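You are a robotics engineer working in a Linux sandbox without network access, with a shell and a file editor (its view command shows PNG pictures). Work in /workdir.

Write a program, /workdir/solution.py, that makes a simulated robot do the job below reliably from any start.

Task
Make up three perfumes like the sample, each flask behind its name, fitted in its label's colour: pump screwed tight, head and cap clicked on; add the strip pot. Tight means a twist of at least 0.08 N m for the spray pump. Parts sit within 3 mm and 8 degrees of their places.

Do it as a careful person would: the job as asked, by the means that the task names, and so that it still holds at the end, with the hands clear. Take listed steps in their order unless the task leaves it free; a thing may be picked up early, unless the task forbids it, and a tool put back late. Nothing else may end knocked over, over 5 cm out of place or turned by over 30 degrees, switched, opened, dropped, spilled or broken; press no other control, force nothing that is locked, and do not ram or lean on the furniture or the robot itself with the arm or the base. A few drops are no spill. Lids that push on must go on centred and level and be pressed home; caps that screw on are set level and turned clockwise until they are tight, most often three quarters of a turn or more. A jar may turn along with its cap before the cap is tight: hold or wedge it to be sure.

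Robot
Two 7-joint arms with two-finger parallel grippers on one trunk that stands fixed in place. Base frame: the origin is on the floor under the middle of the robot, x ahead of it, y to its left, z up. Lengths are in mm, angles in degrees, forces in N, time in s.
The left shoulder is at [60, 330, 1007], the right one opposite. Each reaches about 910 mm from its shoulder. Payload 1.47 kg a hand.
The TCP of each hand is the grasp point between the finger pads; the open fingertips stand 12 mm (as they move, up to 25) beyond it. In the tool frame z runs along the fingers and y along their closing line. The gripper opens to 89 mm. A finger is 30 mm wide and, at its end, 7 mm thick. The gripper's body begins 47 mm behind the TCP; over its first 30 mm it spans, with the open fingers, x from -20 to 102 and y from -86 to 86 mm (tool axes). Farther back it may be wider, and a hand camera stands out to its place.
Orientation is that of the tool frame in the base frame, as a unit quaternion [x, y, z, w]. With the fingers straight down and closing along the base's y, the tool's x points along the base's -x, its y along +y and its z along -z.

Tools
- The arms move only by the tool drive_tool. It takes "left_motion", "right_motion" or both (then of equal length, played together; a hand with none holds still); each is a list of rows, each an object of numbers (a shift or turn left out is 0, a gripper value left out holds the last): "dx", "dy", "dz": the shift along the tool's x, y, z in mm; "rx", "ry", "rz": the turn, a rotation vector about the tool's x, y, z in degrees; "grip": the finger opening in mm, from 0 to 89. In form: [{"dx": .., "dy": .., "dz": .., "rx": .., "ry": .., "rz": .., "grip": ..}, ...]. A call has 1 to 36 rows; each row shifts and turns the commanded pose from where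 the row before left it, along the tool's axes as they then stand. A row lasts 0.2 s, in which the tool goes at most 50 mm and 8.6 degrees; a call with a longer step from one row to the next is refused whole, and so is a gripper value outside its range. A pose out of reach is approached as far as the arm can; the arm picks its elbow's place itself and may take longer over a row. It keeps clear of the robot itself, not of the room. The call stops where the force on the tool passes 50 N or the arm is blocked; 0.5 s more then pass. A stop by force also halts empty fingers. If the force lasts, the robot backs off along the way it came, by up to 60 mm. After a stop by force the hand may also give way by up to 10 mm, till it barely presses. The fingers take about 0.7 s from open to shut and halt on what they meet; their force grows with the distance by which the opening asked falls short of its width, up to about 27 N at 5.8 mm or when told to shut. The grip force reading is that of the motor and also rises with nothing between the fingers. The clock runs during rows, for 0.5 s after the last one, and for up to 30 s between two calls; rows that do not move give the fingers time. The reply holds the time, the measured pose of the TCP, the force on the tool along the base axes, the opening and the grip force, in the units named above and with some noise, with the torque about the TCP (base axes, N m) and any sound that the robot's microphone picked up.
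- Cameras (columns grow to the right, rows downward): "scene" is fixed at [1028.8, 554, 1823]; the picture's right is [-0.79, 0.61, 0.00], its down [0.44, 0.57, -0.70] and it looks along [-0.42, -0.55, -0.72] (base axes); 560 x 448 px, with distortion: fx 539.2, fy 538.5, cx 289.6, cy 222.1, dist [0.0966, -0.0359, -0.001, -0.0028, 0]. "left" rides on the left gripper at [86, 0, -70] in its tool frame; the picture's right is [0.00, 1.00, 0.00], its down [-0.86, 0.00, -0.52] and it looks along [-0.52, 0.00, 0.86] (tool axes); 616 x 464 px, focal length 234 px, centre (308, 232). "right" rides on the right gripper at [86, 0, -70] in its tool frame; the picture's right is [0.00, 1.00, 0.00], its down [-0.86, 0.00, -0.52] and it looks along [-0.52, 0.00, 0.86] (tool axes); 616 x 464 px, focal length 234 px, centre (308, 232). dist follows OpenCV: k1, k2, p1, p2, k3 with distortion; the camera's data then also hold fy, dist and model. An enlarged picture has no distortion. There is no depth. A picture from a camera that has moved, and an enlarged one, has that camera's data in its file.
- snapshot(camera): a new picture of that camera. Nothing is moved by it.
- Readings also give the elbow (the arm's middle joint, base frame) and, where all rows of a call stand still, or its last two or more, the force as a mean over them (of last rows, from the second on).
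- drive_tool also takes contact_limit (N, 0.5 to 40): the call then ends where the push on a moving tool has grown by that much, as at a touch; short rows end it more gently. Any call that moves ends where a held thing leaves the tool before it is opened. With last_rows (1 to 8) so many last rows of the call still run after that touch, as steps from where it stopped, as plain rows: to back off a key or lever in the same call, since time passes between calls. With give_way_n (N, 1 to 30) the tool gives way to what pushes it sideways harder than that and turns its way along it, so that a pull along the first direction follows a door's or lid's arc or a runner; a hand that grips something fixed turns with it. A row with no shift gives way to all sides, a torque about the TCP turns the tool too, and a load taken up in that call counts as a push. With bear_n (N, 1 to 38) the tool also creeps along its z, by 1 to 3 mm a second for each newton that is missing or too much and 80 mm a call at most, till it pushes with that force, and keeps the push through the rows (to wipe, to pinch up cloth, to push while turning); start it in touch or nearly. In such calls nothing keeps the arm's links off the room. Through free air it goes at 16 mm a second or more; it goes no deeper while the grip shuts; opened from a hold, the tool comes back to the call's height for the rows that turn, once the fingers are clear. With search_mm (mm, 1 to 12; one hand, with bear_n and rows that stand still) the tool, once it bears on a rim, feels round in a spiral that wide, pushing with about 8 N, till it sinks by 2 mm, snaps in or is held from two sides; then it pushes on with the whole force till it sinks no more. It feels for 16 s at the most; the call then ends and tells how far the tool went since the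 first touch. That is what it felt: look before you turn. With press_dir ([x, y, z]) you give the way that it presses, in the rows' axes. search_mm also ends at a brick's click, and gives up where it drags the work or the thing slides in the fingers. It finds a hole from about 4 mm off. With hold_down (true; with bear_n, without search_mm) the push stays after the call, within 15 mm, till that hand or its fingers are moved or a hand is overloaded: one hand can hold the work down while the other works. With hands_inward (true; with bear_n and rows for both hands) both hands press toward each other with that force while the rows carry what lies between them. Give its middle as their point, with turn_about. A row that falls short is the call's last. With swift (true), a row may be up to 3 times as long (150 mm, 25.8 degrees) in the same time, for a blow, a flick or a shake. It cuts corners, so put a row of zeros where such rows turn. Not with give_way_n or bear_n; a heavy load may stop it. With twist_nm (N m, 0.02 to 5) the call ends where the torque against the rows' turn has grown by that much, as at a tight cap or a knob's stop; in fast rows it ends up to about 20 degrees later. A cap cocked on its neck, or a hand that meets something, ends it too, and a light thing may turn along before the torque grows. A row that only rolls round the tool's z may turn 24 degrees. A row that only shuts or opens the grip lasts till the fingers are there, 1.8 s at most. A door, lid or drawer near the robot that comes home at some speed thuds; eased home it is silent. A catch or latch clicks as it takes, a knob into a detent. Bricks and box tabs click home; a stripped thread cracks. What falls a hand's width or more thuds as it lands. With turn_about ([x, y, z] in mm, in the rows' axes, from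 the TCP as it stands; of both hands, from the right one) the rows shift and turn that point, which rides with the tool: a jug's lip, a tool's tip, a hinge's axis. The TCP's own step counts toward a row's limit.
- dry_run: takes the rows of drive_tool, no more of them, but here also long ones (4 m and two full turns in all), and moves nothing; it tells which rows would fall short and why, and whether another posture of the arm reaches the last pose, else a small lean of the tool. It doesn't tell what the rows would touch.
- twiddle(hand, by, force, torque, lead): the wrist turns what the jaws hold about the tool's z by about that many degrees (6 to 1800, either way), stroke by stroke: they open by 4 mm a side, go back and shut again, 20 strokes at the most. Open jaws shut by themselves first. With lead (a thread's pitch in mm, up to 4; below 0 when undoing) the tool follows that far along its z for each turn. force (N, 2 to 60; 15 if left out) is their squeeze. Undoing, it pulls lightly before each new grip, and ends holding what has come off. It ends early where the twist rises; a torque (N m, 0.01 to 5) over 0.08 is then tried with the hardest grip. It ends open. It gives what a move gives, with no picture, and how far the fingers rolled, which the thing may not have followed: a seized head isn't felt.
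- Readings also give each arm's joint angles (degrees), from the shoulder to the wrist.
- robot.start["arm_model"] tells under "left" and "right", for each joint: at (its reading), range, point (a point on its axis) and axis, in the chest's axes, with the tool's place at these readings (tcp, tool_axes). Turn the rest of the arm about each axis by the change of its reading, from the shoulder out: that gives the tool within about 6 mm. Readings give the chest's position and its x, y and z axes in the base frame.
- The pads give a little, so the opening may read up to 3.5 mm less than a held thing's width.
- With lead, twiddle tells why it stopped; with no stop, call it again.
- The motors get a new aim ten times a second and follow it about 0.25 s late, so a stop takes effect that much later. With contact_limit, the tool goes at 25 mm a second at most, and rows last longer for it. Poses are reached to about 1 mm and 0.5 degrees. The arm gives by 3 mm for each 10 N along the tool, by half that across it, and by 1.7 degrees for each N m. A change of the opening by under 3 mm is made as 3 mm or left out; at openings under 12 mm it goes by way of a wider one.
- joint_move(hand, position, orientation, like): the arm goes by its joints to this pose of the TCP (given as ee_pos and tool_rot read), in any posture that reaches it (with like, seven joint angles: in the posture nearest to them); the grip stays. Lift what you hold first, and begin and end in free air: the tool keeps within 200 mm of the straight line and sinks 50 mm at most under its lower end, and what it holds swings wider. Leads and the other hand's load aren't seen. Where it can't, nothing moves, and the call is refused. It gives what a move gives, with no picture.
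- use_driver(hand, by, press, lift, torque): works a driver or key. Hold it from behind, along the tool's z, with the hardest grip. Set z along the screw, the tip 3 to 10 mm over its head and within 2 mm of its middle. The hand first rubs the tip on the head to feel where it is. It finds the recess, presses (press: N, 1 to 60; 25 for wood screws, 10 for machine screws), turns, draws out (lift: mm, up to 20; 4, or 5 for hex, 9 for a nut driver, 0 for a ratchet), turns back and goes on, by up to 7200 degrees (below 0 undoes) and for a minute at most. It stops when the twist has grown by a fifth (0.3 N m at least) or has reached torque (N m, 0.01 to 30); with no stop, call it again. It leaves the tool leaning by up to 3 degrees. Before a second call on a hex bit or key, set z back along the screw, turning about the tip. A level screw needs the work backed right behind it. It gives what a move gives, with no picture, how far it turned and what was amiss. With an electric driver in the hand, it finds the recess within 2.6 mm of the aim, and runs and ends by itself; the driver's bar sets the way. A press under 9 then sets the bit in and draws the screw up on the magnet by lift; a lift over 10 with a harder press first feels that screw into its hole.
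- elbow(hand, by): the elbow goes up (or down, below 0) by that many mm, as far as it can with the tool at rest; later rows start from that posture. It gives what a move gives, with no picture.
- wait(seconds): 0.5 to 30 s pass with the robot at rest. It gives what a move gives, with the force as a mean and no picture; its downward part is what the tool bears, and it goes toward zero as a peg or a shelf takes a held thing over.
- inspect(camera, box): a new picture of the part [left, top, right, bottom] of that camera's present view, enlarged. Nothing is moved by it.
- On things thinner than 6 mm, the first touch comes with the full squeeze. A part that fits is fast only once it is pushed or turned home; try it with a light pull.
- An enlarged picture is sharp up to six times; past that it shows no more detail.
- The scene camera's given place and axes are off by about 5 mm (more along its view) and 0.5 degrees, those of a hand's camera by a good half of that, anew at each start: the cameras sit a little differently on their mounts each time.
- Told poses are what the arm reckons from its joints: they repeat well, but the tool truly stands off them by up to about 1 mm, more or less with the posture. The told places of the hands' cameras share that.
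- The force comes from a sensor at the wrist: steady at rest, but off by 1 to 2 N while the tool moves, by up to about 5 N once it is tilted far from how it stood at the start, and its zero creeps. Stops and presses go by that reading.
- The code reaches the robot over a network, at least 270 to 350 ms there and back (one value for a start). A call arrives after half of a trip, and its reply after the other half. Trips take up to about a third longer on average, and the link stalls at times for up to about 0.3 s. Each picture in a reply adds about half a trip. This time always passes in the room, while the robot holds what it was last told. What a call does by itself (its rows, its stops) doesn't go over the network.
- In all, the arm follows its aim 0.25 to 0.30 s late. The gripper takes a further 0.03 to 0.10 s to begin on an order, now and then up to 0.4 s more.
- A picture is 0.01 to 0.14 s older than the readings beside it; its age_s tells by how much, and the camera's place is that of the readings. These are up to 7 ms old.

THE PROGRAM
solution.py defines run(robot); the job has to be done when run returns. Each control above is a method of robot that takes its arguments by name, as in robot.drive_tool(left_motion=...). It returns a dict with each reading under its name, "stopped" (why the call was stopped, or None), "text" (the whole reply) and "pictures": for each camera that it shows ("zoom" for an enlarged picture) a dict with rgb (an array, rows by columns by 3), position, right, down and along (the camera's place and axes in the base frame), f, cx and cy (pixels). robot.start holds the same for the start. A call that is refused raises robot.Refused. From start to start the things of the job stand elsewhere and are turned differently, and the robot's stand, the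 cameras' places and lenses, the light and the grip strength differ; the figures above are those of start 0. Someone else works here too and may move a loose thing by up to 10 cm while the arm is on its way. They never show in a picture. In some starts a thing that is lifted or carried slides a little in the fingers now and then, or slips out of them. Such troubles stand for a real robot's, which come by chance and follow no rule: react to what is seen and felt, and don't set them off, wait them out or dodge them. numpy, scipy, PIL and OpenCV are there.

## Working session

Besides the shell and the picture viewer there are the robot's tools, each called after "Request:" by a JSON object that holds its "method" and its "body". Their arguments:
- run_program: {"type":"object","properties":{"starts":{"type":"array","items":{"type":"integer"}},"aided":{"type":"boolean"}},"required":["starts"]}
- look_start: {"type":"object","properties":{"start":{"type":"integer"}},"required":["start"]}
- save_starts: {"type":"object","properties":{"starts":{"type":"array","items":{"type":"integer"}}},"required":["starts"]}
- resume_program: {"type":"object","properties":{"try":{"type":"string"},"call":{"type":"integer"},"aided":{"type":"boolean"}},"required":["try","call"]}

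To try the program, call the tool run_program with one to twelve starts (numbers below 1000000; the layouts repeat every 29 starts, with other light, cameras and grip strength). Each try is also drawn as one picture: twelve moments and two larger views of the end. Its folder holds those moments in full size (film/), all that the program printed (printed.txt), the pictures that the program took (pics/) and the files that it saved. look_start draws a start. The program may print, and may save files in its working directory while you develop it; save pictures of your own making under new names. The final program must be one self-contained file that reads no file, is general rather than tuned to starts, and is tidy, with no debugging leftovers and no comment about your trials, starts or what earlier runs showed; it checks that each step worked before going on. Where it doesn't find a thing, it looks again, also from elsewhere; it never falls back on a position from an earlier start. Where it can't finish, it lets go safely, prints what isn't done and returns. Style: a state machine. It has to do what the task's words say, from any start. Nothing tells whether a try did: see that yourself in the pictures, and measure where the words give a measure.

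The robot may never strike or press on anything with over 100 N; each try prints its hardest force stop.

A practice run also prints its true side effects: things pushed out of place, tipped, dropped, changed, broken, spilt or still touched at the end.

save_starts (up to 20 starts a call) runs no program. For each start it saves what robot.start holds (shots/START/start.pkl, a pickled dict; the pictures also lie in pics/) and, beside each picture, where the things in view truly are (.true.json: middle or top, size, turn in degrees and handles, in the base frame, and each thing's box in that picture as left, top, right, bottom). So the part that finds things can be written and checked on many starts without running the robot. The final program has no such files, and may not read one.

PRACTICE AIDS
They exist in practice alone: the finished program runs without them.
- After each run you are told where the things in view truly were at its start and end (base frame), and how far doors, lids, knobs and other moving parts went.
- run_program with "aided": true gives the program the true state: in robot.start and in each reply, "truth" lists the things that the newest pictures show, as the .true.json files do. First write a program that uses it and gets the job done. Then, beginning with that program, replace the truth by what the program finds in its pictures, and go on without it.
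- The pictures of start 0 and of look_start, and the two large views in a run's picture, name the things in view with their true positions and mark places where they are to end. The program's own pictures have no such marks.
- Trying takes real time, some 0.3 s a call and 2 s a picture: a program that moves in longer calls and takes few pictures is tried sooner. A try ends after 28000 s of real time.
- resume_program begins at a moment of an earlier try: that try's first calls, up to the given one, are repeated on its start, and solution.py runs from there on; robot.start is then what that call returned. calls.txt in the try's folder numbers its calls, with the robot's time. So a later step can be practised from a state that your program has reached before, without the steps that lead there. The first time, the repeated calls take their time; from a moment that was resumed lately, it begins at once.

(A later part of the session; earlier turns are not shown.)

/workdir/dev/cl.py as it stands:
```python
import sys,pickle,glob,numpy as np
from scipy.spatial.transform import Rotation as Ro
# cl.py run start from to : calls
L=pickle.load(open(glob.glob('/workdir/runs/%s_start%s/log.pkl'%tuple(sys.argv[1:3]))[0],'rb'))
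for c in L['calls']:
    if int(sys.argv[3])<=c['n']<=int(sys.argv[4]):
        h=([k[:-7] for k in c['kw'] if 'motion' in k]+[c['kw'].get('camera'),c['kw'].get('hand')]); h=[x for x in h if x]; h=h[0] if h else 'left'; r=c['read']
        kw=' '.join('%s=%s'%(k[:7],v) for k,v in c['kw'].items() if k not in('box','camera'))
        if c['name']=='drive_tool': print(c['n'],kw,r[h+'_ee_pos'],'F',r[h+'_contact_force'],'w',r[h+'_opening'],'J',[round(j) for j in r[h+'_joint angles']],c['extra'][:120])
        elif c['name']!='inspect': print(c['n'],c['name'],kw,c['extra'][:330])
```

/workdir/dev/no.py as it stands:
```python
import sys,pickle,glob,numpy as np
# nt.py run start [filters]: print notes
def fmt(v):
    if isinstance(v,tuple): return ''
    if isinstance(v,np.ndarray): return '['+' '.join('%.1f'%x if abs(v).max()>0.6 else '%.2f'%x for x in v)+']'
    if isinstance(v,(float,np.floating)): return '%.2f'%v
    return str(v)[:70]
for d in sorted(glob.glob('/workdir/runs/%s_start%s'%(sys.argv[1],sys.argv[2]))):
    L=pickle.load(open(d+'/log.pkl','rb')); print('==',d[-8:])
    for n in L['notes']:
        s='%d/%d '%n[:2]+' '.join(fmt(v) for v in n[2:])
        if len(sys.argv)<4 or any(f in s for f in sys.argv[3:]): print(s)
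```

```bash
cd /workdir/dev; python3 cl.py 033 225 401 421 | sed 's/J \[[^]]*\]//' | cut -c1-170; python3 no.py 033 225 "strip pot" "check" | grep -v "offers\|scan" | cut -c1-100; python3 no.py 033 220 "gold cap" "check" "gold head" "set gold pump" | grep -v "offers\|scan"| cut -c1-100; python3 no.py 033 227 "black cap" | grep -v "offers\|scan"| cut -c1-100
```

```text
401 right_m=1 [712.5, -88.9, 896.4] F [-0.4, -0.5, -0.8] w 13.2  
402 right_m=14 contact=4.0 [713.5, -89.5, 882.1] F [-0.7, -0.8, -0.3] w 13.2  stopped in row 9 (right hand): the force on the tool changed by as much as was asked; the co
403 right_m=1 [712.7, -89.1, 882.0] F [-0.8, -1.1, 1.9] w 13.2  
404 right_m=1 [714.2, -89.3, 882.2] F [-1.4, -1.0, 5.2] w 13.2  
405 right_m=1 [714.2, -89.2, 881.7] F [-1.8, -1.3, 7.3] w 13.2  
406 right_m=1 [713.5, -89.1, 880.7] F [-2.1, -1.0, 8.3] w 13.2  
407 right_m=1 [713.4, -89.1, 880.2] F [-2.1, -1.3, 10.3] w 13.2  
408 right_m=1 [714.0, -89.1, 879.3] F [-2.8, -0.6, 13.0] w 13.2  
409 right_m=1 [713.1, -89.2, 880.0] F [-0.3, -0.4, -1.3] w 13.2  heard: snap
410 right_m=2 [712.9, -89.5, 896.7] F [-0.5, -0.7, -1.7] w 13.2  
411 right_m=1 [710.8, -88.5, 896.8] F [-0.4, -0.9, -1.7] w 13.2  
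412 right_m=14 contact=4.0 [712.1, -88.4, 876.6] F [-0.1, -1.3, 0.0] w 13.2  stopped in row 11 (right hand): the force on the tool changed by as much as was asked; the co
413 right_m=1 [711.3, -88.7, 876.3] F [0.6, -1.3, 1.8] w 13.2  
414 right_m=1 [713.0, -88.5, 876.2] F [-1.8, -2.4, 6.3] w 13.2  
415 right_m=1 [712.8, -88.5, 876.2] F [-1.4, -2.3, 7.7] w 13.2  
416 right_m=1 [712.5, -88.5, 876.2] F [-0.8, -2.8, 10.0] w 13.2  
417 right_m=1 [712.6, -88.5, 876.1] F [-0.8, -2.7, 12.6] w 13.2  
418 right_m=1 [712.9, -88.4, 876.0] F [-1.8, -3.2, 14.9] w 13.2  
419 right_m=1 [711.1, -88.5, 876.5] F [-0.4, -1.3, 0.3] w 13.2  
420 right_m=1 [711.2, -88.5, 876.1] F [-0.6, -0.6, -0.7] w 21.6  
421 right_m=2 [711.0, -88.8, 899.5] F [-0.3, -0.5, -1.0] w 21.6  
== start225
82/22 check yellow glass flask 0.82 [0.26 0.07 -0.50]
99/26 check blue glass flask 0.87 [0.04 -0.48 -0.18]
118/30 check pink glass flask 0.93 [-0.26 -0.08 0.31]
884/161 check gold cap 0.00 [0.00 0.00 0.00]
887/162 check gold cap 0.82 [1.1 0.2 0.6]
933/168 check black cap 0.00 [0.00 0.00 0.00]
936/169 check black cap 0.99 [1.4 -0.6 0.6]
939/170 look strip pot 0.86 [0.06 0.33 0.06] 
942/170 plan strip pot 0 r10.4 10/94>9/82 w30 REST
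943/171 there strip pot 0.86 [-0.36 0.10 0.03] 1.00 
945/172 there strip pot 0.74 [-0.14 0.35 -0.02] 1.00 
946/172 grip strip pot 29.30 30.00
950/172 set strip pot 0 [0.5 0.9 0.1]
955/173 look strip pot 0.95 [0.8 0.4 0.1] 
958/173 plan strip pot 0 r3.6 39/-77>50/92 w30
959/174 there strip pot 0.89 [0.06 -0.26 0.07] 1.00 
961/175 there strip pot 0.66 [1.4 -1.4 -0.2] 0.98 
962/175 grip strip pot 29.30 30.00
966/175 set strip pot 0 [-0.1 -0.8 14.2]
969/175 set strip pot 1 [0.1 0.4 14.4]
972/175 set strip pot 2 [-0.6 -0.4 14.0]
975/175 set strip pot 3 [0.1 0.1 14.2]
978/175 set strip pot 4 [0.1 0.5 15.1]
981/175 set strip pot 5 [0.1 -0.4 14.2]
984/175 set strip pot 6 [-0.1 0.2 14.6]
987/175 set strip pot 7 [-0.6 -0.0 15.2]
990/175 set strip pot 8 [0.5 -0.2 14.5]
993/175 set strip pot 9 [0.8 -0.2 15.2]
996/175 set strip pot 10 [-1.4 -0.1 14.2]
999/175 set strip pot 11 [1.1 -0.3 14.2]
1002/175 set strip pot 12 [0.0 0.3 15.2]
1005/175 set strip pot 13 [-0.8 -0.3 14.3]
1006/175 TROUBLE SET the strip pot does not go to its place
1043/184 look strip pot 0.93 [-0.4 0.6 0.0] 
1046/184 plan strip pot 0 r1.8 9/48>10/15 w30
1047/185 there strip pot 0.82 [-0.10 0.36 0.00] 1.00 
1049/186 there strip pot 0.79 [-0.17 0.07 0.00] 0.95 
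1050/186 grip strip pot 30.00 30.00
1055/186 set strip pot 0 [-0.1 -0.9 10.4]
1058/186 set strip pot 1 [0.17 0.53 0.06]
1061/187 check strip pot 0.67 [-0.1 0.7 0.6]
1064/188 check gold cap 0.86 [1.4 0.0 0.5]
1065/189 check black cap 0.98 [1.4 -0.4 0.4]
1066/190 check strip pot 0.73 [0.50 0.56 0.28]
== start220
83/22 check yellow glass flask 0.88 [-0.31 0.56 -0.51]
100/26 check blue glass flask 0.84 [-0.5 0.1 -0.8]
119/30 check pink glass flask 0.92 [0.36 -0.39 0.03]
133/33 set gold pump 0 [0.6 0.5 -0.2]
298/40 look gold head 1.00 [0.00 0.01 -0.01] 
298/40 ends gold head 0.04 0.13
301/40 plan gold head 0 r3.8 10/-77>10/-2 w13
302/41 there gold head 0.95 [-0.10 -0.17 -0.01] 1.00 
304/42 there gold head 0.92 [-0.20 -0.05 -0.01] 1.00 
305/42 grip gold head 13.10 13.80
309/42 set gold head 0 [0.11 -0.14 -0.37]
315/42 pressed gold head True -4.37
372/51 look gold cap 0.93 [-0.05 0.09 0.34] 
372/51 ends gold cap 0.11 0.76
375/51 plan gold cap 0 l9.9 19/118>70/-100 w28
376/52 there gold cap 0.91 [-0.16 -0.03 0.01] 1.00 
378/53 there gold cap 0.91 [-0.11 0.24 0.01] 1.00 
379/53 grip gold cap 28.20 28.80
383/53 set gold cap 0 [0.2 0.4 -2.4]
389/53 pressed gold cap False -3.58
392/53 set gold cap 1 [0.7 0.4 -1.7]
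398/53 pressed gold cap False -3.18
401/53 set gold cap 2 [-0.2 1.7 -3.1]
407/53 pressed gold cap False -3.88
410/53 set gold cap 3 [-0.3 -0.7 -2.9]
415/53 pressed gold cap False -3.58
418/53 set gold cap 4 [1.7 0.8 -0.3]
425/53 pressed gold cap False -3.68
428/53 set gold cap 5 [-0.5 1.2 -3.0]
434/53 pressed gold cap False -3.28
437/53 set gold cap 6 [0.7 0.5 1.4]
445/53 pressed gold cap False -3.88
448/53 set gold cap 7 [-0.7 0.7 1.1]
455/53 pressed gold cap False -4.08
458/53 set gold cap 8 [-0.03 -0.04 -0.48]
464/53 pressed gold cap False -2.18
467/53 set gold cap 9 [0.9 1.2 1.7]
473/53 pressed gold cap False 1.92
476/53 set gold cap 10 [-0.04 0.51 0.42]
483/53 pressed gold cap False -3.38
486/53 set gold cap 11 [0.5 0.4 1.3]
491/53 pressed gold cap False 1.42
494/53 set gold cap 12 [0.3 0.9 11.2]
497/53 set gold cap 13 [-0.6 0.3 -0.7]
503/53 pressed gold cap False -2.18
504/53 TROUBLE SET the gold cap does not go to its place
541/63 check yellow glass flask 0.91 [1.6 -0.9 -0.2]
585/67 check black cap 0.00 [0.21 -0.21 -0.03]
588/68 check black cap 0.99 [1.6 -0.7 0.6]
631/72 check red cap 0.92 [1.7 -0.7 -0.3]
642/75 look gold cap 0.92 [0.11 -0.09 0.23] 
642/75 ends gold cap 0.06 0.60
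645/75 plan gold cap 0 l8.6 19/42>70/-101 w28
646/76 there gold cap 0.90 [0.03 0.14 -0.00] 1.00 
648/77 there gold cap 0.87 [-0.34 -0.32 0.01] 0.99 
649/77 grip gold cap 28.50 28.80
653/77 set gold cap 0 [-1.2 0.1 1.7]
659/77 pressed gold cap False 1.91
662/77 set gold cap 1 [0.2 -0.0 1.6]
672/77 pressed gold cap False -9.79
693/77 pushed gold cap True [-0.3 -0.8 -0.2]
695/78 check gold cap 0.78 [1.7 -1.6 0.1]
730/85 check strip pot 0.85 [0.1 -0.1 1.0]
733/86 check gold cap 0.85 [2.1 -0.9 0.4]
734/87 check black cap 0.99 [1.7 -0.9 0.5]
735/88 check red cap 0.96 [1.4 -0.8 0.3]
736/89 check strip pot 0.72 [0.08 -0.36 0.27]
== start227
419/55 look black cap 0.99 [-0.00 -0.00 0.04] 
419/55 ends black cap 0.04 0.13
422/55 plan black cap 0 l1.4 10/-25>9/-66 w28
423/56 there black cap 0.99 [0.00 -0.37 0.01] 1.00 
425/57 there black cap 0.97 [-0.12 -0.03 0.03] 0.99 
426/57 grip black cap 28.80 28.80
430/57 set black cap 0 [0.7 -0.0 -11.1]
437/57 pressed black cap False -11.27
460/57 pushed black cap False [-0.3 -0.9 1.1]
462/58 check black cap 0.74 [0.9 1.5 0.3]
570/81 check black cap 0.99 [1.2 -1.0 0.7]
```

```bash
cd /workdir/dev; ls; wc -l p*.py; cat p1_arm.py
```

```text
a1.py
a2.py
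a3.py
a4.py
build.sh
cal.pkl
cl.py
clr.py
dbg.py
drop.py
e1.py
e2.py
e3.py
e4.py
e5.py
e6.py
e7.py
e8.py
e9.py
fin.py
final.sh
final_v43.txt
final_v44.txt
ih.py
lib0.py
light.pkl
lv.py
mc.py
no.py
off.py
p0_base.py
p1_arm.py
p2_view.py
p3_stand.py
p4_things.py
p5_site.py
p6_plan.py
p7_job.py
peek.py
pr.py
sol_v2_dbg.txt
st.py
sta.py
t1.py
t10.py
t11.py
t12.py
t13.py
t14.py
t15.py
t16.py
t17.py
t18.py
t19.py
t2.py
t20.py
t21.py
t22.py
t23.py
t24.py
t25.py
t26.py
t27.py
t28.py
t29.py
t3.py
t30.py
t31.py
t32.py
t33.py
t34.py
t35.py
t36.py
t37.py
t4.py
t5.py
t6.py
t7.py
t8.py
t9.py
unused.py
v3
v41
v43
vis0.py
  104 p0_base.py
  243 p1_arm.py
  137 p2_view.py
  155 p3_stand.py
  185 p4_things.py
  124 p5_site.py
  272 p6_plan.py
  585 p7_job.py
   13 peek.py
   13 pr.py
 1831 total

# ---------------------------------------------------------------- the arms

CAMERA = Pose(vec(86, 0, -70), np.array([[0, -0.856, -0.517], [1, 0, 0], [0, -0.517, 0.856]]))
SHOULDERS = {"left": vec(60, 330, 1007), "right": vec(60, -330, 1007)}
UPPER_ARM, FOREARM, WRIST_OFFSET, HAND_LENGTH = 297.7, 351.2, 76.0, 247.0
OPEN = 88.0
EASY_JOINTS = [0, 20, 0, 100, 0, 80, 0]


def fingertip(opening):
    """How far the fingertips stand beyond the TCP; they swing on 55 mm links."""
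    return math.sqrt(55.0 ** 2 - (opening / 2 - 9.0) ** 2) - 29.9


def hand_boxes(opening):
    """The fingers, the knuckles and the body of the hand as boxes in the tool frame."""
    half, tip = opening / 2, fingertip(opening)

    def pair(*boxes):
        return [np.array(box, float) * (1, side, 1) for box in boxes for side in (1, -1)]

    fingers = pair(((-15.5, half, tip - 10), (15.5, half + 7, tip)),
                   ((-15.5, half, tip - 44), (15.5, half + 13, tip - 10)))
    knuckles = pair(((-16, half - 4, tip - 56), (16, half + 22, tip - 44)),
                    ((-16, half - 12, tip - 66), (16, half + 38, tip - 54)),
                    ((-10, 40, tip - 100), (10, max(half + 44, 60), tip - 64)))
    body = np.array([((-24, -52, -75), (24, 52, -47)), ((-64, -20, -122), (-38, 20, -76)),
                     ((38, -17, -100), (107, 17, -58)), ((-38, -52, -190), (38, 52, -75)),
                     ((-55, -55, -300), (55, 55, -190))], float)
    return fingers, knuckles, list(body)


@lru_cache(maxsize=None)
def hand_points(opening):
    """Points on the fingers' edges, and on the surface of the rest of the hand."""
    def sampled(boxes, spacing, faces):
        points = []
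        for low, high in boxes:
            axes = [np.linspace(a, b, math.ceil(abs(b - a) / spacing) + 1) for a, b in zip(low, high)]
            grid = np.array(list(itertools.product(*axes)))
            points.append(grid[((grid == low) | (grid == high)).sum(1) >= faces])
        return np.vstack(points).astype(np.float32)

    fingers, knuckles, body = hand_boxes(opening)
    rest = [sampled(knuckles, 13, 2), sampled(body[:3], 13, 1), sampled(body[3:], 24, 1)]
    return sampled(fingers, 6, 2), np.vstack(rest)


class Arm:
    """One arm with its gripper and camera."""

    def __init__(self, robot, name, readings):
        self.robot, self.name, self.readings = robot, name, readings
        self.shoulder = SHOULDERS[name]
        self.side = np.sign(self.shoulder[1])
        self.mount, self.white = np.zeros(6), np.full(3, 170.0)
        self.bias = np.zeros(3)
        self.aim = self.pose
        model = robot.start["arm_model"][name]
        self.roll_sign = -np.sign(np.dot(model["axis"][6], np.array(model["tool_axes"])[2]))

    def read(self, what):
        return np.array(self.readings[f"{self.name}_{what}"], float)

    @property
    def pose(self):
        return Pose(self.read("ee_pos"), Rotation.from_quat(self.read("tool_rot")).as_matrix())

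    @property
    def opening(self):
        return float(self.read("opening"))

    # -- what the arm can do

    @property
    def wound(self):
        """Whether the first and the third joint have turned far against each other, toward their ends."""
        return abs(self.read("joint angles")[2]) > 70

    def bearing(self, pose):
        """Direction from the shoulder to the wrist."""
        return heading(pose.p - HAND_LENGTH * pose.R[:, 2] - self.shoulder)

    def roll(self, pose):
        """How far the camera side is turned from the arm's own direction."""
        return wrap(swing_twist(pose.R)[1] - self.bearing(pose))

    def strain(self, p, R):
        """For TCP poses, a cost that grows toward the end of the reach and the wrist's limits."""
        along = R[..., 2]
        flange = p - HAND_LENGTH * along - self.shoulder
        forearm = unit(flange)
        for _ in range(3):
            aside = unit(forearm - dot(forearm, along)[..., None] * along)
            line = flange - WRIST_OFFSET * aside
            span, level = np.linalg.norm(line, axis=-1), unit(np.cross(Z, line))
            cosine = (span ** 2 + FOREARM ** 2 - UPPER_ARM ** 2) / (2 * span * FOREARM)
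            dip = np.arccos(np.minimum(cosine, 1.0))[..., None] + math.radians(12.7)
            forearm = np.cos(dip) * unit(line) + np.sin(dip) * np.cross(level, unit(line))
        slack = UPPER_ARM + FOREARM - span
        swivel = abs(np.degrees(np.arctan2(dot(along, level), dot(along, np.cross(level, forearm)))))
        bend, roll = angle_between(forearm, along), angle_between(aside, R[..., 0])
        excess = ((45 - slack) / 12, (28 - bend) / 12, (swivel - 60) / 30, (roll - 90) / 40)
        cost = sum(np.maximum(e, 0) ** 2 for e in excess)
        return np.where((slack < 10) | (span < 250) | (roll > 155) | (swivel > 140), np.inf, cost)

    # -- paths

    def between(self, a, b, step, turn=8.4, roll=None):
        """Poses from a to b, turning the way that the last joint allows."""
        (swing_a, yaw_a), (swing_b, _) = swing_twist(a.R), swing_twist(b.R)
        roll_a = self.roll(a) if roll is None else roll + wrap(self.roll(a) - roll)
        spin = self.roll(b) - roll_a + wrap(self.bearing(b) - self.bearing(a))
        sweep = math.hypot(spin, np.linalg.norm(swing_b - swing_a)) * 1.05
        count = max(1, math.ceil(np.linalg.norm(b.p - a.p) / step), math.ceil(sweep / turn))
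        while True:
            poses = [Pose(a.p + t * (b.p - a.p),
                          rot(swing_a + t * (swing_b - swing_a)) @ tool_axes(yaw_a + t * spin, 0))
                     for t in np.arange(count + 1) / count]
            if all(np.linalg.norm(rotvec(u.R.T @ v.R)) <= turn for u, v in zip(poses, poses[1:])):
                return poses[1:]
            count += 1

    def route(self, goals, step, turn=8.4):
        """Poses from the present aim through the goals."""
        joints = self.read("joint angles")
        roll = self.roll_sign * (joints[6] + joints[4] * math.cos(math.radians(joints[5])))
        poses = [self.aim]
        for goal in goals:
            poses += self.between(poses[-1], goal, step, turn, roll if len(poses) == 1 else None)
        return poses[1:]

    def rows(self, poses):
        steps = [a.inverse() @ b for a, b in zip([self.aim] + poses, poses)]
        names = ("dx", "dy", "dz", "rx", "ry", "rz")
        return [dict(zip(names, map(float, np.r_[s.p, rotvec(s.R)]))) for s in steps]

    def can_follow(self, goals):
        rows = self.rows(self.route(goals, step=300.0, turn=30.0))
        try:
            return "every row is in reach" in self.robot.dry_run(**{f"{self.name}_motion": rows})["text"]
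        except self.robot.Refused:
            return False

    # -- moving

    def drive(self, rows, **options):
        self.readings.update(self.robot.drive_tool(**{f"{self.name}_motion": rows}, **options))
        return self.readings["stopped"]

    def follow(self, poses, opening=None, **options):
        """Drives through the poses; returns why the arm was stopped, if it was."""
        for first in range(0, len(poses), 36):
            part = poses[first:first + 36]
            rows = self.rows(part)
            if opening is not None:
                rows[0]["grip"] = float(opening)
            stopped = self.drive(rows, **options)
            astray = np.linalg.norm(self.pose.p - part[-1].p) > 2.5 or self.pose.turn_to(part[-1]) > 1.2
            self.aim = self.pose if stopped or astray else part[-1]
            if stopped:
                return stopped
        return None

    def go(self, *goals, step=35.0, opening=None):
        """Moves through free air, with a pause at each corner, and checks that the hand got there."""
        poses = []
        for pose in self.route(goals, step):
            poses += [pose] * (1 + any(np.allclose(pose.p, goal.p) for goal in goals[:-1]))
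        stopped = self.follow(poses, opening)
        if not stopped and self.aim is not poses[-1] and np.linalg.norm(self.pose.p - goals[-1].p) < 30:
            stopped = self.follow(self.route(goals[-1:], step))
        if stopped:
            raise Trouble(f"the {self.name} hand was stopped: {stopped}")
        if np.linalg.norm(self.pose.p - goals[-1].p) > 4 or self.pose.turn_to(goals[-1]) > 3:
            raise Trouble(f"the {self.name} hand fell short of its goal")

    def swing_to(self, goal):
        """Goes to the goal by the joints, into an easy posture; tells if it can."""
        place = dict(position=goal.p.tolist(), orientation=Rotation.from_matrix(goal.R).as_quat().tolist())
        try:
            self.readings.update(self.robot.joint_move(hand=self.name, like=EASY_JOINTS, **place))
        except self.robot.Refused:
            return False
        self.aim = self.pose
        note("swing", self.name, self.read("joint angles"), self.pose.p - goal.p)
        return True

    def feel(self, goal, limit, step=2.5):
        """Moves toward the goal till the hand meets something; tells if it did."""
        stopped = self.follow(self.route([goal], step), contact_limit=limit)
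        if stopped and "force" not in stopped:
            raise Trouble(f"the {self.name} hand was stopped: {stopped}")
        return bool(stopped)

    def press(self, force, floor):
        """Pushes straight down till a click, that force or that height, and eases off; tells if it clicked.

        The arm gives under load, so each push also takes back the hand's drift to the side.
        """
        line, tare, clicked = self.pose, self.read("contact_force")[2], False
        for _ in range(30):
            load = self.read("contact_force")[2] - tare
            if clicked or load > force or self.pose.p[2] < floor:
                break
            aim = Pose(self.aim.p + (line.p - self.pose.p) * (1, 1, 0) - 2.5 * Z, line.R @ self.pose.R.T @ self.aim.R)
            stopped = self.drive(self.rows([aim]))
            clicked = any(sound in self.readings["text"] for sound in ("snap", "click"))
            self.aim = self.pose if stopped else aim
            if stopped:
                raise Trouble(f"the {self.name} hand was stopped: {stopped}")
        note("press", load, clicked)
        self.go(Pose(vec(*line.p[:2], self.pose.p[2] + 0.3), line.R))
        return clicked

    def grip(self, opening):
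        self.drive([{"grip": float(opening)}])
        return self.opening

    # -- looking

    def picture(self, centre, zoom):
        """An enlarged picture around a pixel of the camera's view."""
        half = vec(308, 232) / zoom
        centre = np.clip(centre, half, vec(616, 464) - half)
        box = [int(round(v)) for v in np.r_[centre - half, centre + half]]
        reply = self.robot.inspect(camera=self.name, box=box)
        return View(reply["pictures"]["zoom"], self.pose, self.opening, self.mount, self.white)

    def look_at(self, point, radius):
        """A picture that shows a ball of that radius around the point."""
        q = (self.pose @ CAMERA).inverse()(point)
        zoom = np.clip(q[2] ** 2 / (radius * np.linalg.norm(q)), 1.05, 6)
        return self.picture(vec(308, 232) + 234 * q[:2] / q[2], zoom)


def viewpoint(point, distance, yaw, lean, above=0.0):
    """The TCP pose that shows the point this many degrees above the picture's middle."""
    R = tool_axes(yaw, lean)
    sight = CAMERA.R @ unit(vec(0, -math.tan(math.radians(above)), 1))
    return Pose(point - R @ (CAMERA.p + distance * sight), R)
```

```bash
cd /workdir/dev; cat p7_job.py
```

```text
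# ---------------------------------------------------------------- the job

COLOURS = ("gold", "black", "red")
GLASSES = ("yellow glass", "blue glass", "pink glass")
# The height of a part's middle over the stand: when it is set on, and when it is home.
HEIGHTS = {"flask": (12, 12), "pump": (51.3, 45.3), "head": (67.5, 62), "cap": (69, 57), "pot": (11, 11)}
THREAD_PITCH, TIGHT_TWIST = 2.0, 0.15
TOUCH, PRESS_IN_GRIP, PRESS_FROM_TOP = 4.0, 13.0, 38.0
OVER_ALL = 868.0
MAX_TRIES, MAX_SCANS = 12, 60


class State(Enum):
    SURVEY = auto()
    SCAN = auto()
    CHOOSE = auto()
    LOOK = auto()
    PLAN = auto()
    PICK = auto()
    CARRY = auto()
    SET = auto()
    RELEASE = auto()
    SCREW = auto()
    PUSH = auto()
    CHECK = auto()
    RECOVER = auto()
    INSPECT = auto()
    FINISH = auto()
    END = auto()


@dataclass(eq=False)
class Step:
    """Bringing one part home. It is set on at entry, ends at seat, and builds on the step before."""
    part: Part
    entry: Pose
    seat: Pose
    before: "Step" = None
    tries: int = 0
    turned: float = 0.0
    fast: bool = False
    done: bool = False

    @property
    def rank(self):
        return list(HEIGHTS).index(self.part.kind)

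    @property
    def travel(self):
        return self.entry.p[2] - self.seat.p[2]

    @property
    def clicks(self):
        return self.part.kind in ("head", "cap")

    @property
    def below(self):
        """The steps that this one builds on, from the flask up."""
        return self.before.below + [self.before] if self.before else []

    @property
    def ready(self):
        return not self.done and self.tries < MAX_TRIES and all(step.done for step in self.below)

    @property
    def placed(self):
        """Whether the part is at its place, home or not."""
        if self.part.pose is None:
            return False
        off = self.part.pose.p - self.seat.p
        return np.hypot(*off[:2]) < 4 and -3 < off[2] < self.travel + 3 and self.part.pose.R[2, 2] > 0.98

    def finishing(self):
        """The state that follows when the part is at its place."""
        if self.fast or self.part.kind in ("flask", "pot"):
            return State.CHECK
        return State.PUSH if self.clicks else State.SCREW


def read_colours(views, things):
    """Gives each of three things, as lists of faces (points, normal), another of the three colours."""
    shares = np.zeros((3, 3))
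    for row, faces in zip(shares, things):
        for view, (points, normal) in itertools.product(views, faces):
            facing = max(unit(view.camera.p - points.mean(0)) @ normal - 0.15, 0)
            row += [facing * view.lookup(view.paints[colour], view.project(points)).mean() for colour in COLOURS]
        row /= row.sum() + 1e-6
    note("colours", shares.ravel())
    order = max(itertools.permutations(range(3)), key=lambda order: shares[range(3), order].sum())
    return [COLOURS[k] for k in order]


def label_faces(flask):
    points = np.array([(13, y, z) for y in range(-12, 13, 3) for z in range(-12, 13, 3)], float)
    return [(flask.pose(points * (side, 1, 1)), side * flask.pose.R[:, 0]) for side in (1, -1) if flask.pose]


def plate_faces(stand, pocket):
    return [(stand(rectangle(vec(PLATE_X, pocket[1], 0), vec(*PLATE_SIZE) - 4)[0]), Z)]


def raised(pose, level):
    return pose.shifted(Z * max(level - pose.p[2], 0))


class Hands:
    """Both arms at the site. One works at a time, while the other is out of the way."""

    def __init__(self, robot):
        self.robot, self.readings = robot, dict(robot.start)
        self.arms = [Arm(robot, name, self.readings) for name in SHOULDERS]
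        self.site = self.arm = self.part = self.held = None
        self.scans = 0

    # -- moving about

    def load(self):
        """The corners of the held part in the tool frame."""
        return NO_POINTS if self.held is None else self.held(self.part.shape.corners)

    def hover(self, pose, opening):
        """The pose above this one at which the hand and its load are clear of everything."""
        return raised(pose, Room(self.site).level([pose], opening, self.load()))

    def way(self, room, start, goal, openings, load):
        """The corners of a way up, over everything and down to the goal."""
        path = [start] + self.arm.between(start, goal, 12)
        level = max(room.level(path, opening, load) for opening in openings)
        return [raised(start, level), raised(goal, level), goal]

    def reach(self, goal, opening=None):
        """Takes the hand to the goal, if need be by way of a pose nearer the shoulder; tells if it can."""
        arm, ways = self.arm, [[goal]]
        if self.site:
            middle = (arm.aim.p + goal.p) / 2
            inward = unit((arm.shoulder - middle) * (1, 1, 0))
            easy = Pose(vec(*(middle + 90 * inward)[:2], max(middle[2], 960)), tool_axes(heading(-inward), 0))
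            room, openings = Room(self.site), {arm.opening, arm.opening if opening is None else opening}
            direct, there, onward = (self.way(room, a, b, openings, self.load())
                                     for a, b in ((arm.aim, goal), (arm.aim, easy), (easy, goal)))
            ways = [direct, there + onward]
        for corners in ways:
            corners = [b for a, b in zip([arm.aim] + corners, corners)
                       if not np.allclose(a.p, b.p) or a.turn_to(b) > 0.01]
            if not corners or arm.can_follow(corners):
                arm.go(*corners or [goal], opening=opening)
                return True
        return False

    def lift(self):
        """Raises the working hand straight up, clear of everything."""
        self.arm.go(self.hover(self.arm.aim, self.arm.opening), step=15)

    def park(self):
        rest = Pose(vec(340, 470 * self.arm.side, 1080), tool_axes(0, 0))
        if not (np.linalg.norm(self.arm.aim.p - rest.p) < 20 or self.reach(rest) or self.arm.swing_to(rest)):
            raise Trouble(f"the {self.arm.name} hand does not get out of the way")

    def use(self, arm):
        """Makes this the working arm, in a posture that leaves its joints room."""
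        if self.arm not in (None, arm):
            self.park()
        self.arm = arm
        if arm.wound and self.held is None:
            self.park()
            arm.swing_to(Pose(vec(620, 280 * arm.side, 1010), tool_axes(0, 0)))

    def travel(self, arm, goal, opening=None):
        self.use(arm)
        return self.reach(goal, opening)

    def approach(self, arm, poses, opening):
        """Brings the hand above the first of these poses, if it can then go through them all."""
        self.use(arm)
        over = self.hover(poses[0], opening)
        return arm.can_follow([over, *poses]) and self.reach(over, opening)

    # -- looking

    def close_up(self, part, pose):
        """A picture of the part at that pose, without what other parts hide of it."""
        view = self.arm.look_at(pose.p, np.linalg.norm(part.shape.corners, axis=1).max() + 14)
        nearer = [other for other in self.site.parts
                  if other is not part and other.pose and view.scale(other.pose.p) > view.scale(pose.p)]
        view.hide_behind(self.site.tops, [corners for other in nearer for corners in other.bodies])
        return view

    def face(self, point, sight, without=None):
        """Brings a camera to where it sees the point from about that direction; tells if it can."""
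        room = Room(self.site, without)
        for arm in sorted(self.arms, key=lambda arm: np.linalg.norm(arm.shoulder - point) - 60 * (arm is self.arm)):
            if any(self.travel(arm, pose) for pose in plan_look(room, arm, point, sight)[:4]):
                return True
        return False

    def stand_views(self, arm, stand):
        """Views of the stand from five sides."""
        point, views = stand.p + Y * 25 * arm.side, []
        for turn in (0, -45, 45, -85 * arm.side, 85 * arm.side):
            options = []
            for share, lean, above in itertools.product((1, 0.7), (20, 31, 40), (12, 22)):
                yaw = heading(point - arm.shoulder) + turn * share
                poses = (viewpoint(point, distance, yaw, lean, above) for distance in range(190, 300, 5))
                pose = next(pose for pose in poses if pose(hand_points(30)[0])[:, 2].min() > OVER_ALL)
                options.append((arm.strain(pose.p, pose.R) - 10 * share + pose.p[2] / 100, pose))
            if any(self.travel(arm, pose, 30.0) for pose in best_first(options)[:3]):
                views.append(arm.picture((308, 175), 1.33))
        return views

    def survey_views(self, arm, stand):
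        """Views of this arm's half of the board, from other places each time."""
        views, shift = [], (self.scans > 1) * 45 * (rot(Z * 137.5 * self.scans) @ X)
        for x, y in ((-37, 130), (-37, 300), (-127, 230), (60, 215)):
            point = vec(*stand.p[:2], BOARD_Z) + (x, y * arm.side, 0) + shift
            if self.travel(arm, viewpoint(point, 300, 0, 31), OPEN):
                views.append(arm.picture((308, 145 + 50 * (x > 0)), 1.6))
        return views


class Job(Hands):
    """The state machine. Each state is a method that returns the next state."""

    def __init__(self, robot):
        super().__init__(robot)
        self.steps, self.views = [], []
        self.step = self.move = None
        self.inspections = 0

    def run(self):
        state, stuck = State.SURVEY, 0
        while state is not State.END:
            try:
                state, stuck = getattr(self, state.name.lower())(), 0
            except (Trouble, self.robot.Refused) as trouble:
                print(f"{state.name.lower()}: {trouble}")
                stuck += 1
                state = State.RECOVER if stuck < 4 else State.FINISH

    # -- finding things

    def survey(self):
        """Finds the stand, the board and the parts, and calibrates the hands' cameras on the stand."""
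        self.site, self.scans = None, self.scans + 1
        self.use(self.arms[1])
        stand = self.find_stand(self.arms[0])
        stands, views = [], []
        for arm in self.arms:
            close, wide = self.stand_views(arm, stand), self.survey_views(arm, stand)
            if len(close) < 2 or len(wide) < 2:
                raise Trouble(f"the {arm.name} camera does not get to the stand")
            arm.mount, seen, agreement = calibrate(close + wide, stand)
            note("calibrated", len(close), len(wide), agreement)
            if agreement < 0.35:
                raise Trouble("the pictures of the stand do not agree")
            arm.white = white_of(close + wide, seen)
            for view in wide:
                view.white = arm.white
                view.hide_behind([])
            stands.append(seen)
            views += wide
        stand = upright(np.mean([s.p for s in stands], 0), np.mean([heading(s.R[:, 0]) for s in stands]))
        for arm, seen in zip(self.arms, stands):
            arm.bias = seen.p - stand.p
        self.site = Site(stand, find_board(views, stand))
        self.site.note_clutter(views)
        self.list_steps(views)
        return State.CHOOSE

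    def find_stand(self, arm):
        for x, y in ((580, 100), (580, -50), (580, 250), (700, 100), (460, 100)):
            if self.travel(arm, viewpoint(vec(x, y, STAND_Z), 330, 0, 31)):
                stand = spot_stand(arm.picture((308, 232), 1.0))
                if stand:
                    return stand
        raise Trouble("the stand was not found")

    def list_steps(self, views):
        """Finds the parts, and matches flasks, name plates and fittings by their colour."""
        site = self.site
        flasks = [Part("flask", glass, f"{glass} flask") for glass in GLASSES]
        fittings = [Part(kind, colour, f"{colour} {kind}") for kind in ("pump", "head", "cap") for colour in COLOURS]
        pot = Part("pot", "pink", "strip pot")
        site.parts = [*flasks, *fittings, pot, Part("sample", "green glass", "sample")]
        site.search(site.parts, views)
        if sum(flask.pose is None for flask in flasks) > 1:
            raise Trouble("the flasks were not found")
        pockets = dict(zip(read_colours(views, [plate_faces(site.stand, pocket) for pocket in POCKETS]), POCKETS))
        stacks = [(pockets[colour], [flask] + [part for part in fittings if part.paint == colour])
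                  for flask, colour in zip(flasks, read_colours(views, [label_faces(flask) for flask in flasks]))]
        for pocket, parts in stacks + [(POT_POCKET, [pot])]:
            step = None
            for part in parts:
                step = Step(part, *(site.stand @ upright(pocket + Z * z) for z in HEIGHTS[part.kind]), before=step)
                self.steps.append(step)

    def scan(self):
        """Looks anew for all parts that are not at their places."""
        self.scans += 1
        views = []
        for arm in sorted(self.arms, key=lambda arm: arm is not self.arm):
            views += self.survey_views(arm, self.site.stand)
        self.site.search([step.part for step in self.steps if not step.placed], views)
        note("scan", [(s.part.name, s.part.pose and (s.part.pose.p.round().tolist(), s.part.standing)) for s in self.steps if not s.placed])
        return State.CHOOSE

    def choose(self):
        """Takes up the next step: flasks, pumps, heads, caps, and then the pot."""
        ready = [step for step in self.steps if step.ready]
        if not ready:
            return State.INSPECT
        self.step = min(ready, key=lambda step: (step.rank, step.tries))
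        self.step.tries += 1
        self.part = self.step.part
        return State.LOOK if self.part.pose else State.SCAN

    def look(self):
        """Takes a close look at the part: where exactly it is, and which way round."""
        part = self.part
        if not self.face(part.pose.p, Z, part):
            part.pose, part.decoys = None, part.decoys + [part.pose.p]
            raise Trouble(f"no camera gets to the {part.name}")
        self.views = [self.close_up(part, part.pose)]
        if part.kind in ("head", "cap") and not self.step.placed:
            part.pose = self.site.stance_at(part, self.views, part.pose)
        if part.kind in ("head", "cap") and not part.standing:
            for axis in (part.pose.R[:, 2], -part.pose.R[:, 2]):
                if self.face(part.pose.p + axis * part.shape.half[2], unit(axis + Z), part):
                    self.views.append(self.close_up(part, part.pose))
        score, pose = self.site.settle(part, self.views, part.pose)
        note("look", part, score, pose.p - part.pose.p, pose)
        if score < (0.45 if part.kind == "pump" and self.step.tries > 4 else 0.55):
            print(f"look: the {part.name} is not where it was seen")
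            part.pose, part.decoys = None, part.decoys + [part.pose.p]
            return State.SCAN
        part.pose = part.right_way_round(self.views, pose)
        return self.step.finishing() if part is self.step.part and self.step.placed else State.PLAN

    # -- moving a part

    def plan(self):
        """Chooses the arm and the grasp; where there is none, this part or one in its way is moved aside."""
        part, step = self.part, self.step
        room, plans = Room(self.site, part), []
        if part is step.part:
            plans += plan_moves(room, self.arms, part, step.seat if step.clicks else step.entry)[:12]
        if part is not step.part or step.tries > 2:
            plans += plan_aside(room, self.arms, part, step.part.pose.p)[:8]
        for plan in plans:
            self.use(plan.arm)
            pick, put = plan.start @ plan.grasp, plan.goal @ plan.grasp
            onward = self.way(room, pick, put, [plan.width], plan.grasp.inverse()(part.shape.corners))
            if self.approach(plan.arm, [pick, *onward], plan.opening):
                self.move = plan
                part.misses += [pick.R, put.R]
                note("plan", part, plans.index(plan), plan)
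                return State.PICK
        print(f"plan: there is no way to take the {part.name} now")
        loose = [other.part for other in self.steps if other is not step and other.part.pose and not other.placed]
        near = best_first([(gap if gap < 90 else np.inf, other) for other in loose
                           for gap in [np.linalg.norm(other.pose.p - step.part.pose.p)]])
        if part is step.part and step.tries > 1 and near:
            self.part = near[(step.tries - 2) % len(near)]
            return State.LOOK
        return State.CHOOSE

    def still_there(self, pose):
        """Checks in a new picture, unless it is hidden there, that the part has not moved."""
        part, view = self.part, self.close_up(self.part, pose)
        score, seen = self.site.settle(part, [view], pose)
        note("there", part, score, seen.p - pose.p, part.in_sight(view, pose), pose)
        if part.in_sight(view, pose) > 0.7 and (score < 0.3 or np.linalg.norm(seen.p - pose.p) > 6):
            raise Trouble(f"the {part.name} is not where it was seen")
        return view

    def pick(self):
        """Goes down around the part, looking before and after, and takes hold of it."""
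        arm, part, plan = self.arm, self.part, self.move
        yaw_play = 0.001 if part.shape.round and part.standing else 5
        views = self.views + [self.still_there(plan.start)]
        start = part.fitted(views, plan.start, vec(3, 3, 0.2, 0.2, 0.2, yaw_play), (1.5, 1))
        if arm.feel(start @ plan.grasp, TOUCH + 1, step=4.5):
            raise Trouble(f"the hand met something beside the {part.name}")
        self.still_there(start)
        width = arm.grip(0)
        note("grip", part, width, plan.width)
        if not -4 < width - plan.width < 2:
            raise Trouble(f"the {part.name} is not between the fingers")
        held, planned = arm.pose.inverse() @ start, plan.grasp.inverse()
        pitch = rotvec(held.R @ planned.R.T)[1]
        self.held = Pose(vec(held.p[0], planned.p[1], held.p[2]), rot(Y * pitch) @ planned.R)
        part.pose, part.decoys, part.hints = None, [], []
        return State.CARRY

    def holding(self):
        return self.held is not None and -5 < self.arm.opening - self.move.width < 3

    def goal(self):
        """The hand's pose at which the held part is set down or set on."""
        goal = self.move.goal
        if self.move.final:
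            goal = Pose(self.step.entry.p + self.arm.bias, goal.R)
        return goal @ self.held.inverse()

    def carry(self):
        if not self.reach(self.hover(self.goal(), self.arm.opening)):
            raise Trouble(f"there is no way for the {self.part.name}")
        return State.SET

    def set(self):
        """Lowers the part till it touches; where it does not go in, tries again a little aside."""
        arm, part = self.arm, self.part
        if self.move.final:
            part.hints = [self.step.entry, self.step.seat]
        for attempt in range(14):
            goal = self.goal().shifted(rot(Z * 137.5 * attempt) @ X * 0.9 * math.sqrt(attempt))
            arm.go(self.hover(goal, arm.opening))
            touched = arm.feel(goal.shifted(-20 * Z), TOUCH)
            if not self.holding():
                raise Trouble(f"the {part.name} has left the fingers")
            note("set", part, attempt, arm.pose.p - goal.p)
            if not touched:
                break
            if arm.pose.p[2] - goal.p[2] < 8 and (not self.move.final or self.engages(goal.p[2], attempt)):
                return State.RELEASE
            self.lift()
        for flask in self.step.below[:1]:
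            flask.done = False
        raise Trouble(f"the {part.name} does not go to its place")

    def engages(self, level, attempt):
        """Presses a fitting on that has touched; tells if it is on far enough to let go of it."""
        arm, step = self.arm, self.step
        if step.clicks:
            step.fast = arm.press(PRESS_IN_GRIP, level - step.travel - 1.5)
            note("pressed", self.part, step.fast, arm.pose.p[2] - level)
            return step.fast or level - arm.pose.p[2] > 0.35 * step.travel
        if self.part.kind == "pump" and arm.pose.p[2] - level > 2:
            arm.press(TOUCH + 2, level + 1)
            note("nudged", self.part, arm.pose.p[2] - level)
            return arm.pose.p[2] - level < 2.5 or attempt > 4
        return True

    def release(self):
        """Lets go of the part and lifts the hand clear."""
        self.part.pose, self.part.misses, self.held = self.move.goal, [], None
        self.step.turned = 0.0
        self.arm.grip(self.move.opening)
        self.lift()
        return self.step.finishing() if self.move.final else State.CHOOSE

    # -- making a part fast

    def screw(self):
        """Turns the pump clockwise, stroke by stroke, till two strokes in a row meet the twist."""
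        part, step = self.part, self.step
        width = 2 * part.shape.half[0]
        opening, part.pose = width + 2 * FINGER_PLAY, step.seat

        def hand(turn, turned):
            height = max(step.travel - turned * THREAD_PITCH / 360, 0)
            return upright(step.seat.p + arm.bias + Z * height, -turn) @ first.shifted(-step.seat.p)

        for arm, first, sweep in plan_stroke(Room(self.site, part), self.arms, part)[:40:4]:
            if self.approach(arm, [hand(0, 0), hand(sweep / 2, math.inf), hand(sweep, math.inf)], opening):
                break
        else:
            raise Trouble(f"no hand can turn the {part.name}")
        turns, tight = np.linspace(0, sweep, math.ceil(sweep / 8) + 1), 0
        stopped = arm.feel(hand(0, step.turned), TOUCH + 1, step=4.5)
        while tight < 2:
            if stopped or abs(arm.grip(0) - width) > 3:
                part.pose = None
                raise Trouble(f"the {part.name} is not between the fingers")
            stopped = arm.follow([hand(t, step.turned + t) for t in turns[1:]], twist_nm=TIGHT_TWIST)
            turn = (heading(first.R[:, 1]) - heading(arm.pose.R[:, 1]) + 20) % 360 - 20
            step.turned += turn
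            note("stroke", part, turn, step.turned, stopped, arm.read("moment"), arm.read("contact_force"))
            tight = tight + 1 if stopped and "torque" in stopped and (not tight or turn < 40) else 0
            arm.grip(opening)
            if step.turned > 2000 * step.tries:
                raise Trouble(f"the {part.name} does not get tight")
            back = [hand(t, step.turned) for t in turns[::-1] if t < max(turn, 0) + 4]
            stopped = tight < 2 and arm.follow(back)
        step.fast = step.turned * THREAD_PITCH / 360 > step.travel / 2
        self.lift()
        if not step.fast:
            raise Trouble(f"the {part.name} jams before it is down")
        return State.CHECK

    def push(self):
        """Presses the head or the cap home from above, with shut fingers."""
        part, step = self.part, self.step
        for arm, pose in plan_push(Room(self.site, part), self.arms, step.seat(Z * part.shape.half[2]))[:40:4]:
            home = pose.shifted(arm.bias)
            if self.approach(arm, [home.shifted(6 * Z), home], 0.0):
                break
        else:
            raise Trouble(f"no hand can press on the {part.name}")
        arm.grip(0)
        if not arm.feel(home.shifted(-5.5 * Z), TOUCH):
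            part.pose = None
            raise Trouble(f"the {part.name} is not on its flask")
        clicked = arm.press(PRESS_FROM_TOP, home.p[2] - 4)
        note("pushed", part, clicked, arm.pose.p - home.p)
        step.fast = clicked or abs(arm.pose.p[2] - home.p[2]) < 2
        self.lift()
        if not step.fast:
            raise Trouble(f"the {part.name} did not click")
        return State.CHECK

    # -- checking

    def is_home(self, step):
        """Looks whether a part is at its seat."""
        part, seat = step.part, step.seat.shifted(self.arm.bias)
        view = self.close_up(part, seat)
        seen = part.fitted([view], seat, vec(2, 2, 1, 1, 1, 2), (2.5, 1.5, 1))
        score = part.likeness([view], seen)[0]
        note("check", part, score, seen.p - seat.p)
        return score > 0.3 and np.linalg.norm(seen.p - seat.p) < 4

    def confirm(self, step):
        """Books the step as done if its part is at home: a pump or a head as felt, the others as seen."""
        step.done = (step.part.kind in ("pump", "head") or self.is_home(step)
                     or self.face(step.seat.p, Z, step.part) and self.is_home(step))
        step.part.pose = step.seat if step.done else None
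        step.fast &= step.done
        if not step.done:
            print(f"check: the {step.part.name} is not at its place")
        return step.done

    def check(self):
        return State.CHOOSE if self.confirm(self.step) else State.SCAN

    def inspect(self):
        """Looks once more at the top part of each perfume and at the pot."""
        self.inspections += 1
        tops = [step for step in self.steps if step.done and step.part.kind in ("cap", "pot")]
        if self.inspections > 3 or not self.face(self.site.stand(50 * Z), Z):
            return State.FINISH
        return State.FINISH if all([self.confirm(step) for step in tops]) else State.SCAN

    # -- ending

    def let_go(self):
        """Puts down what the working hand holds and lifts it clear."""
        arm = self.arm
        arm.aim = arm.pose
        if self.holding():
            self.lift()
            for goal in plan_rest(Room(self.site), arm, self.part, self.held, self.move.width)[:8]:
                if self.reach(self.hover(goal, arm.opening)):
                    break
            arm.feel(arm.aim.shifted(Z * (TABLE_Z - arm.aim.p[2])), TOUCH)
            self.part.pose = arm.pose @ self.held
        self.held = None
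        if arm.read("grip_force") > 5:
            arm.grip(min(arm.opening + 2 * FINGER_PLAY, OPEN))
        arm.go(raised(self.hover(arm.aim, arm.opening), min(arm.aim.p[2] + 30, 900)), step=15)

    def recover(self):
        if not self.steps:
            return State.SURVEY if self.scans < 4 else State.FINISH
        if self.held is not None and not self.holding():
            # A part that has slipped keeps its turn, since it may now lie in the way of the others.
            self.step.tries -= 1
        self.let_go()
        return State.SCAN if self.scans < MAX_SCANS else State.FINISH

    def finish(self):
        """Takes the hands away and tells what is not done."""
        try:
            if self.steps:
                self.let_go()
            self.park()
        except (Trouble, self.robot.Refused) as trouble:
            print(f"finish: {trouble}")
        undone = [step.part.name for step in self.steps if not step.done] if self.steps else ["the whole job"]
        print("not done: " + ", ".join(undone) if undone else "done: three perfumes and the strip pot are on the stand")
        return State.END


def run(robot):
    Job(robot).run()
```

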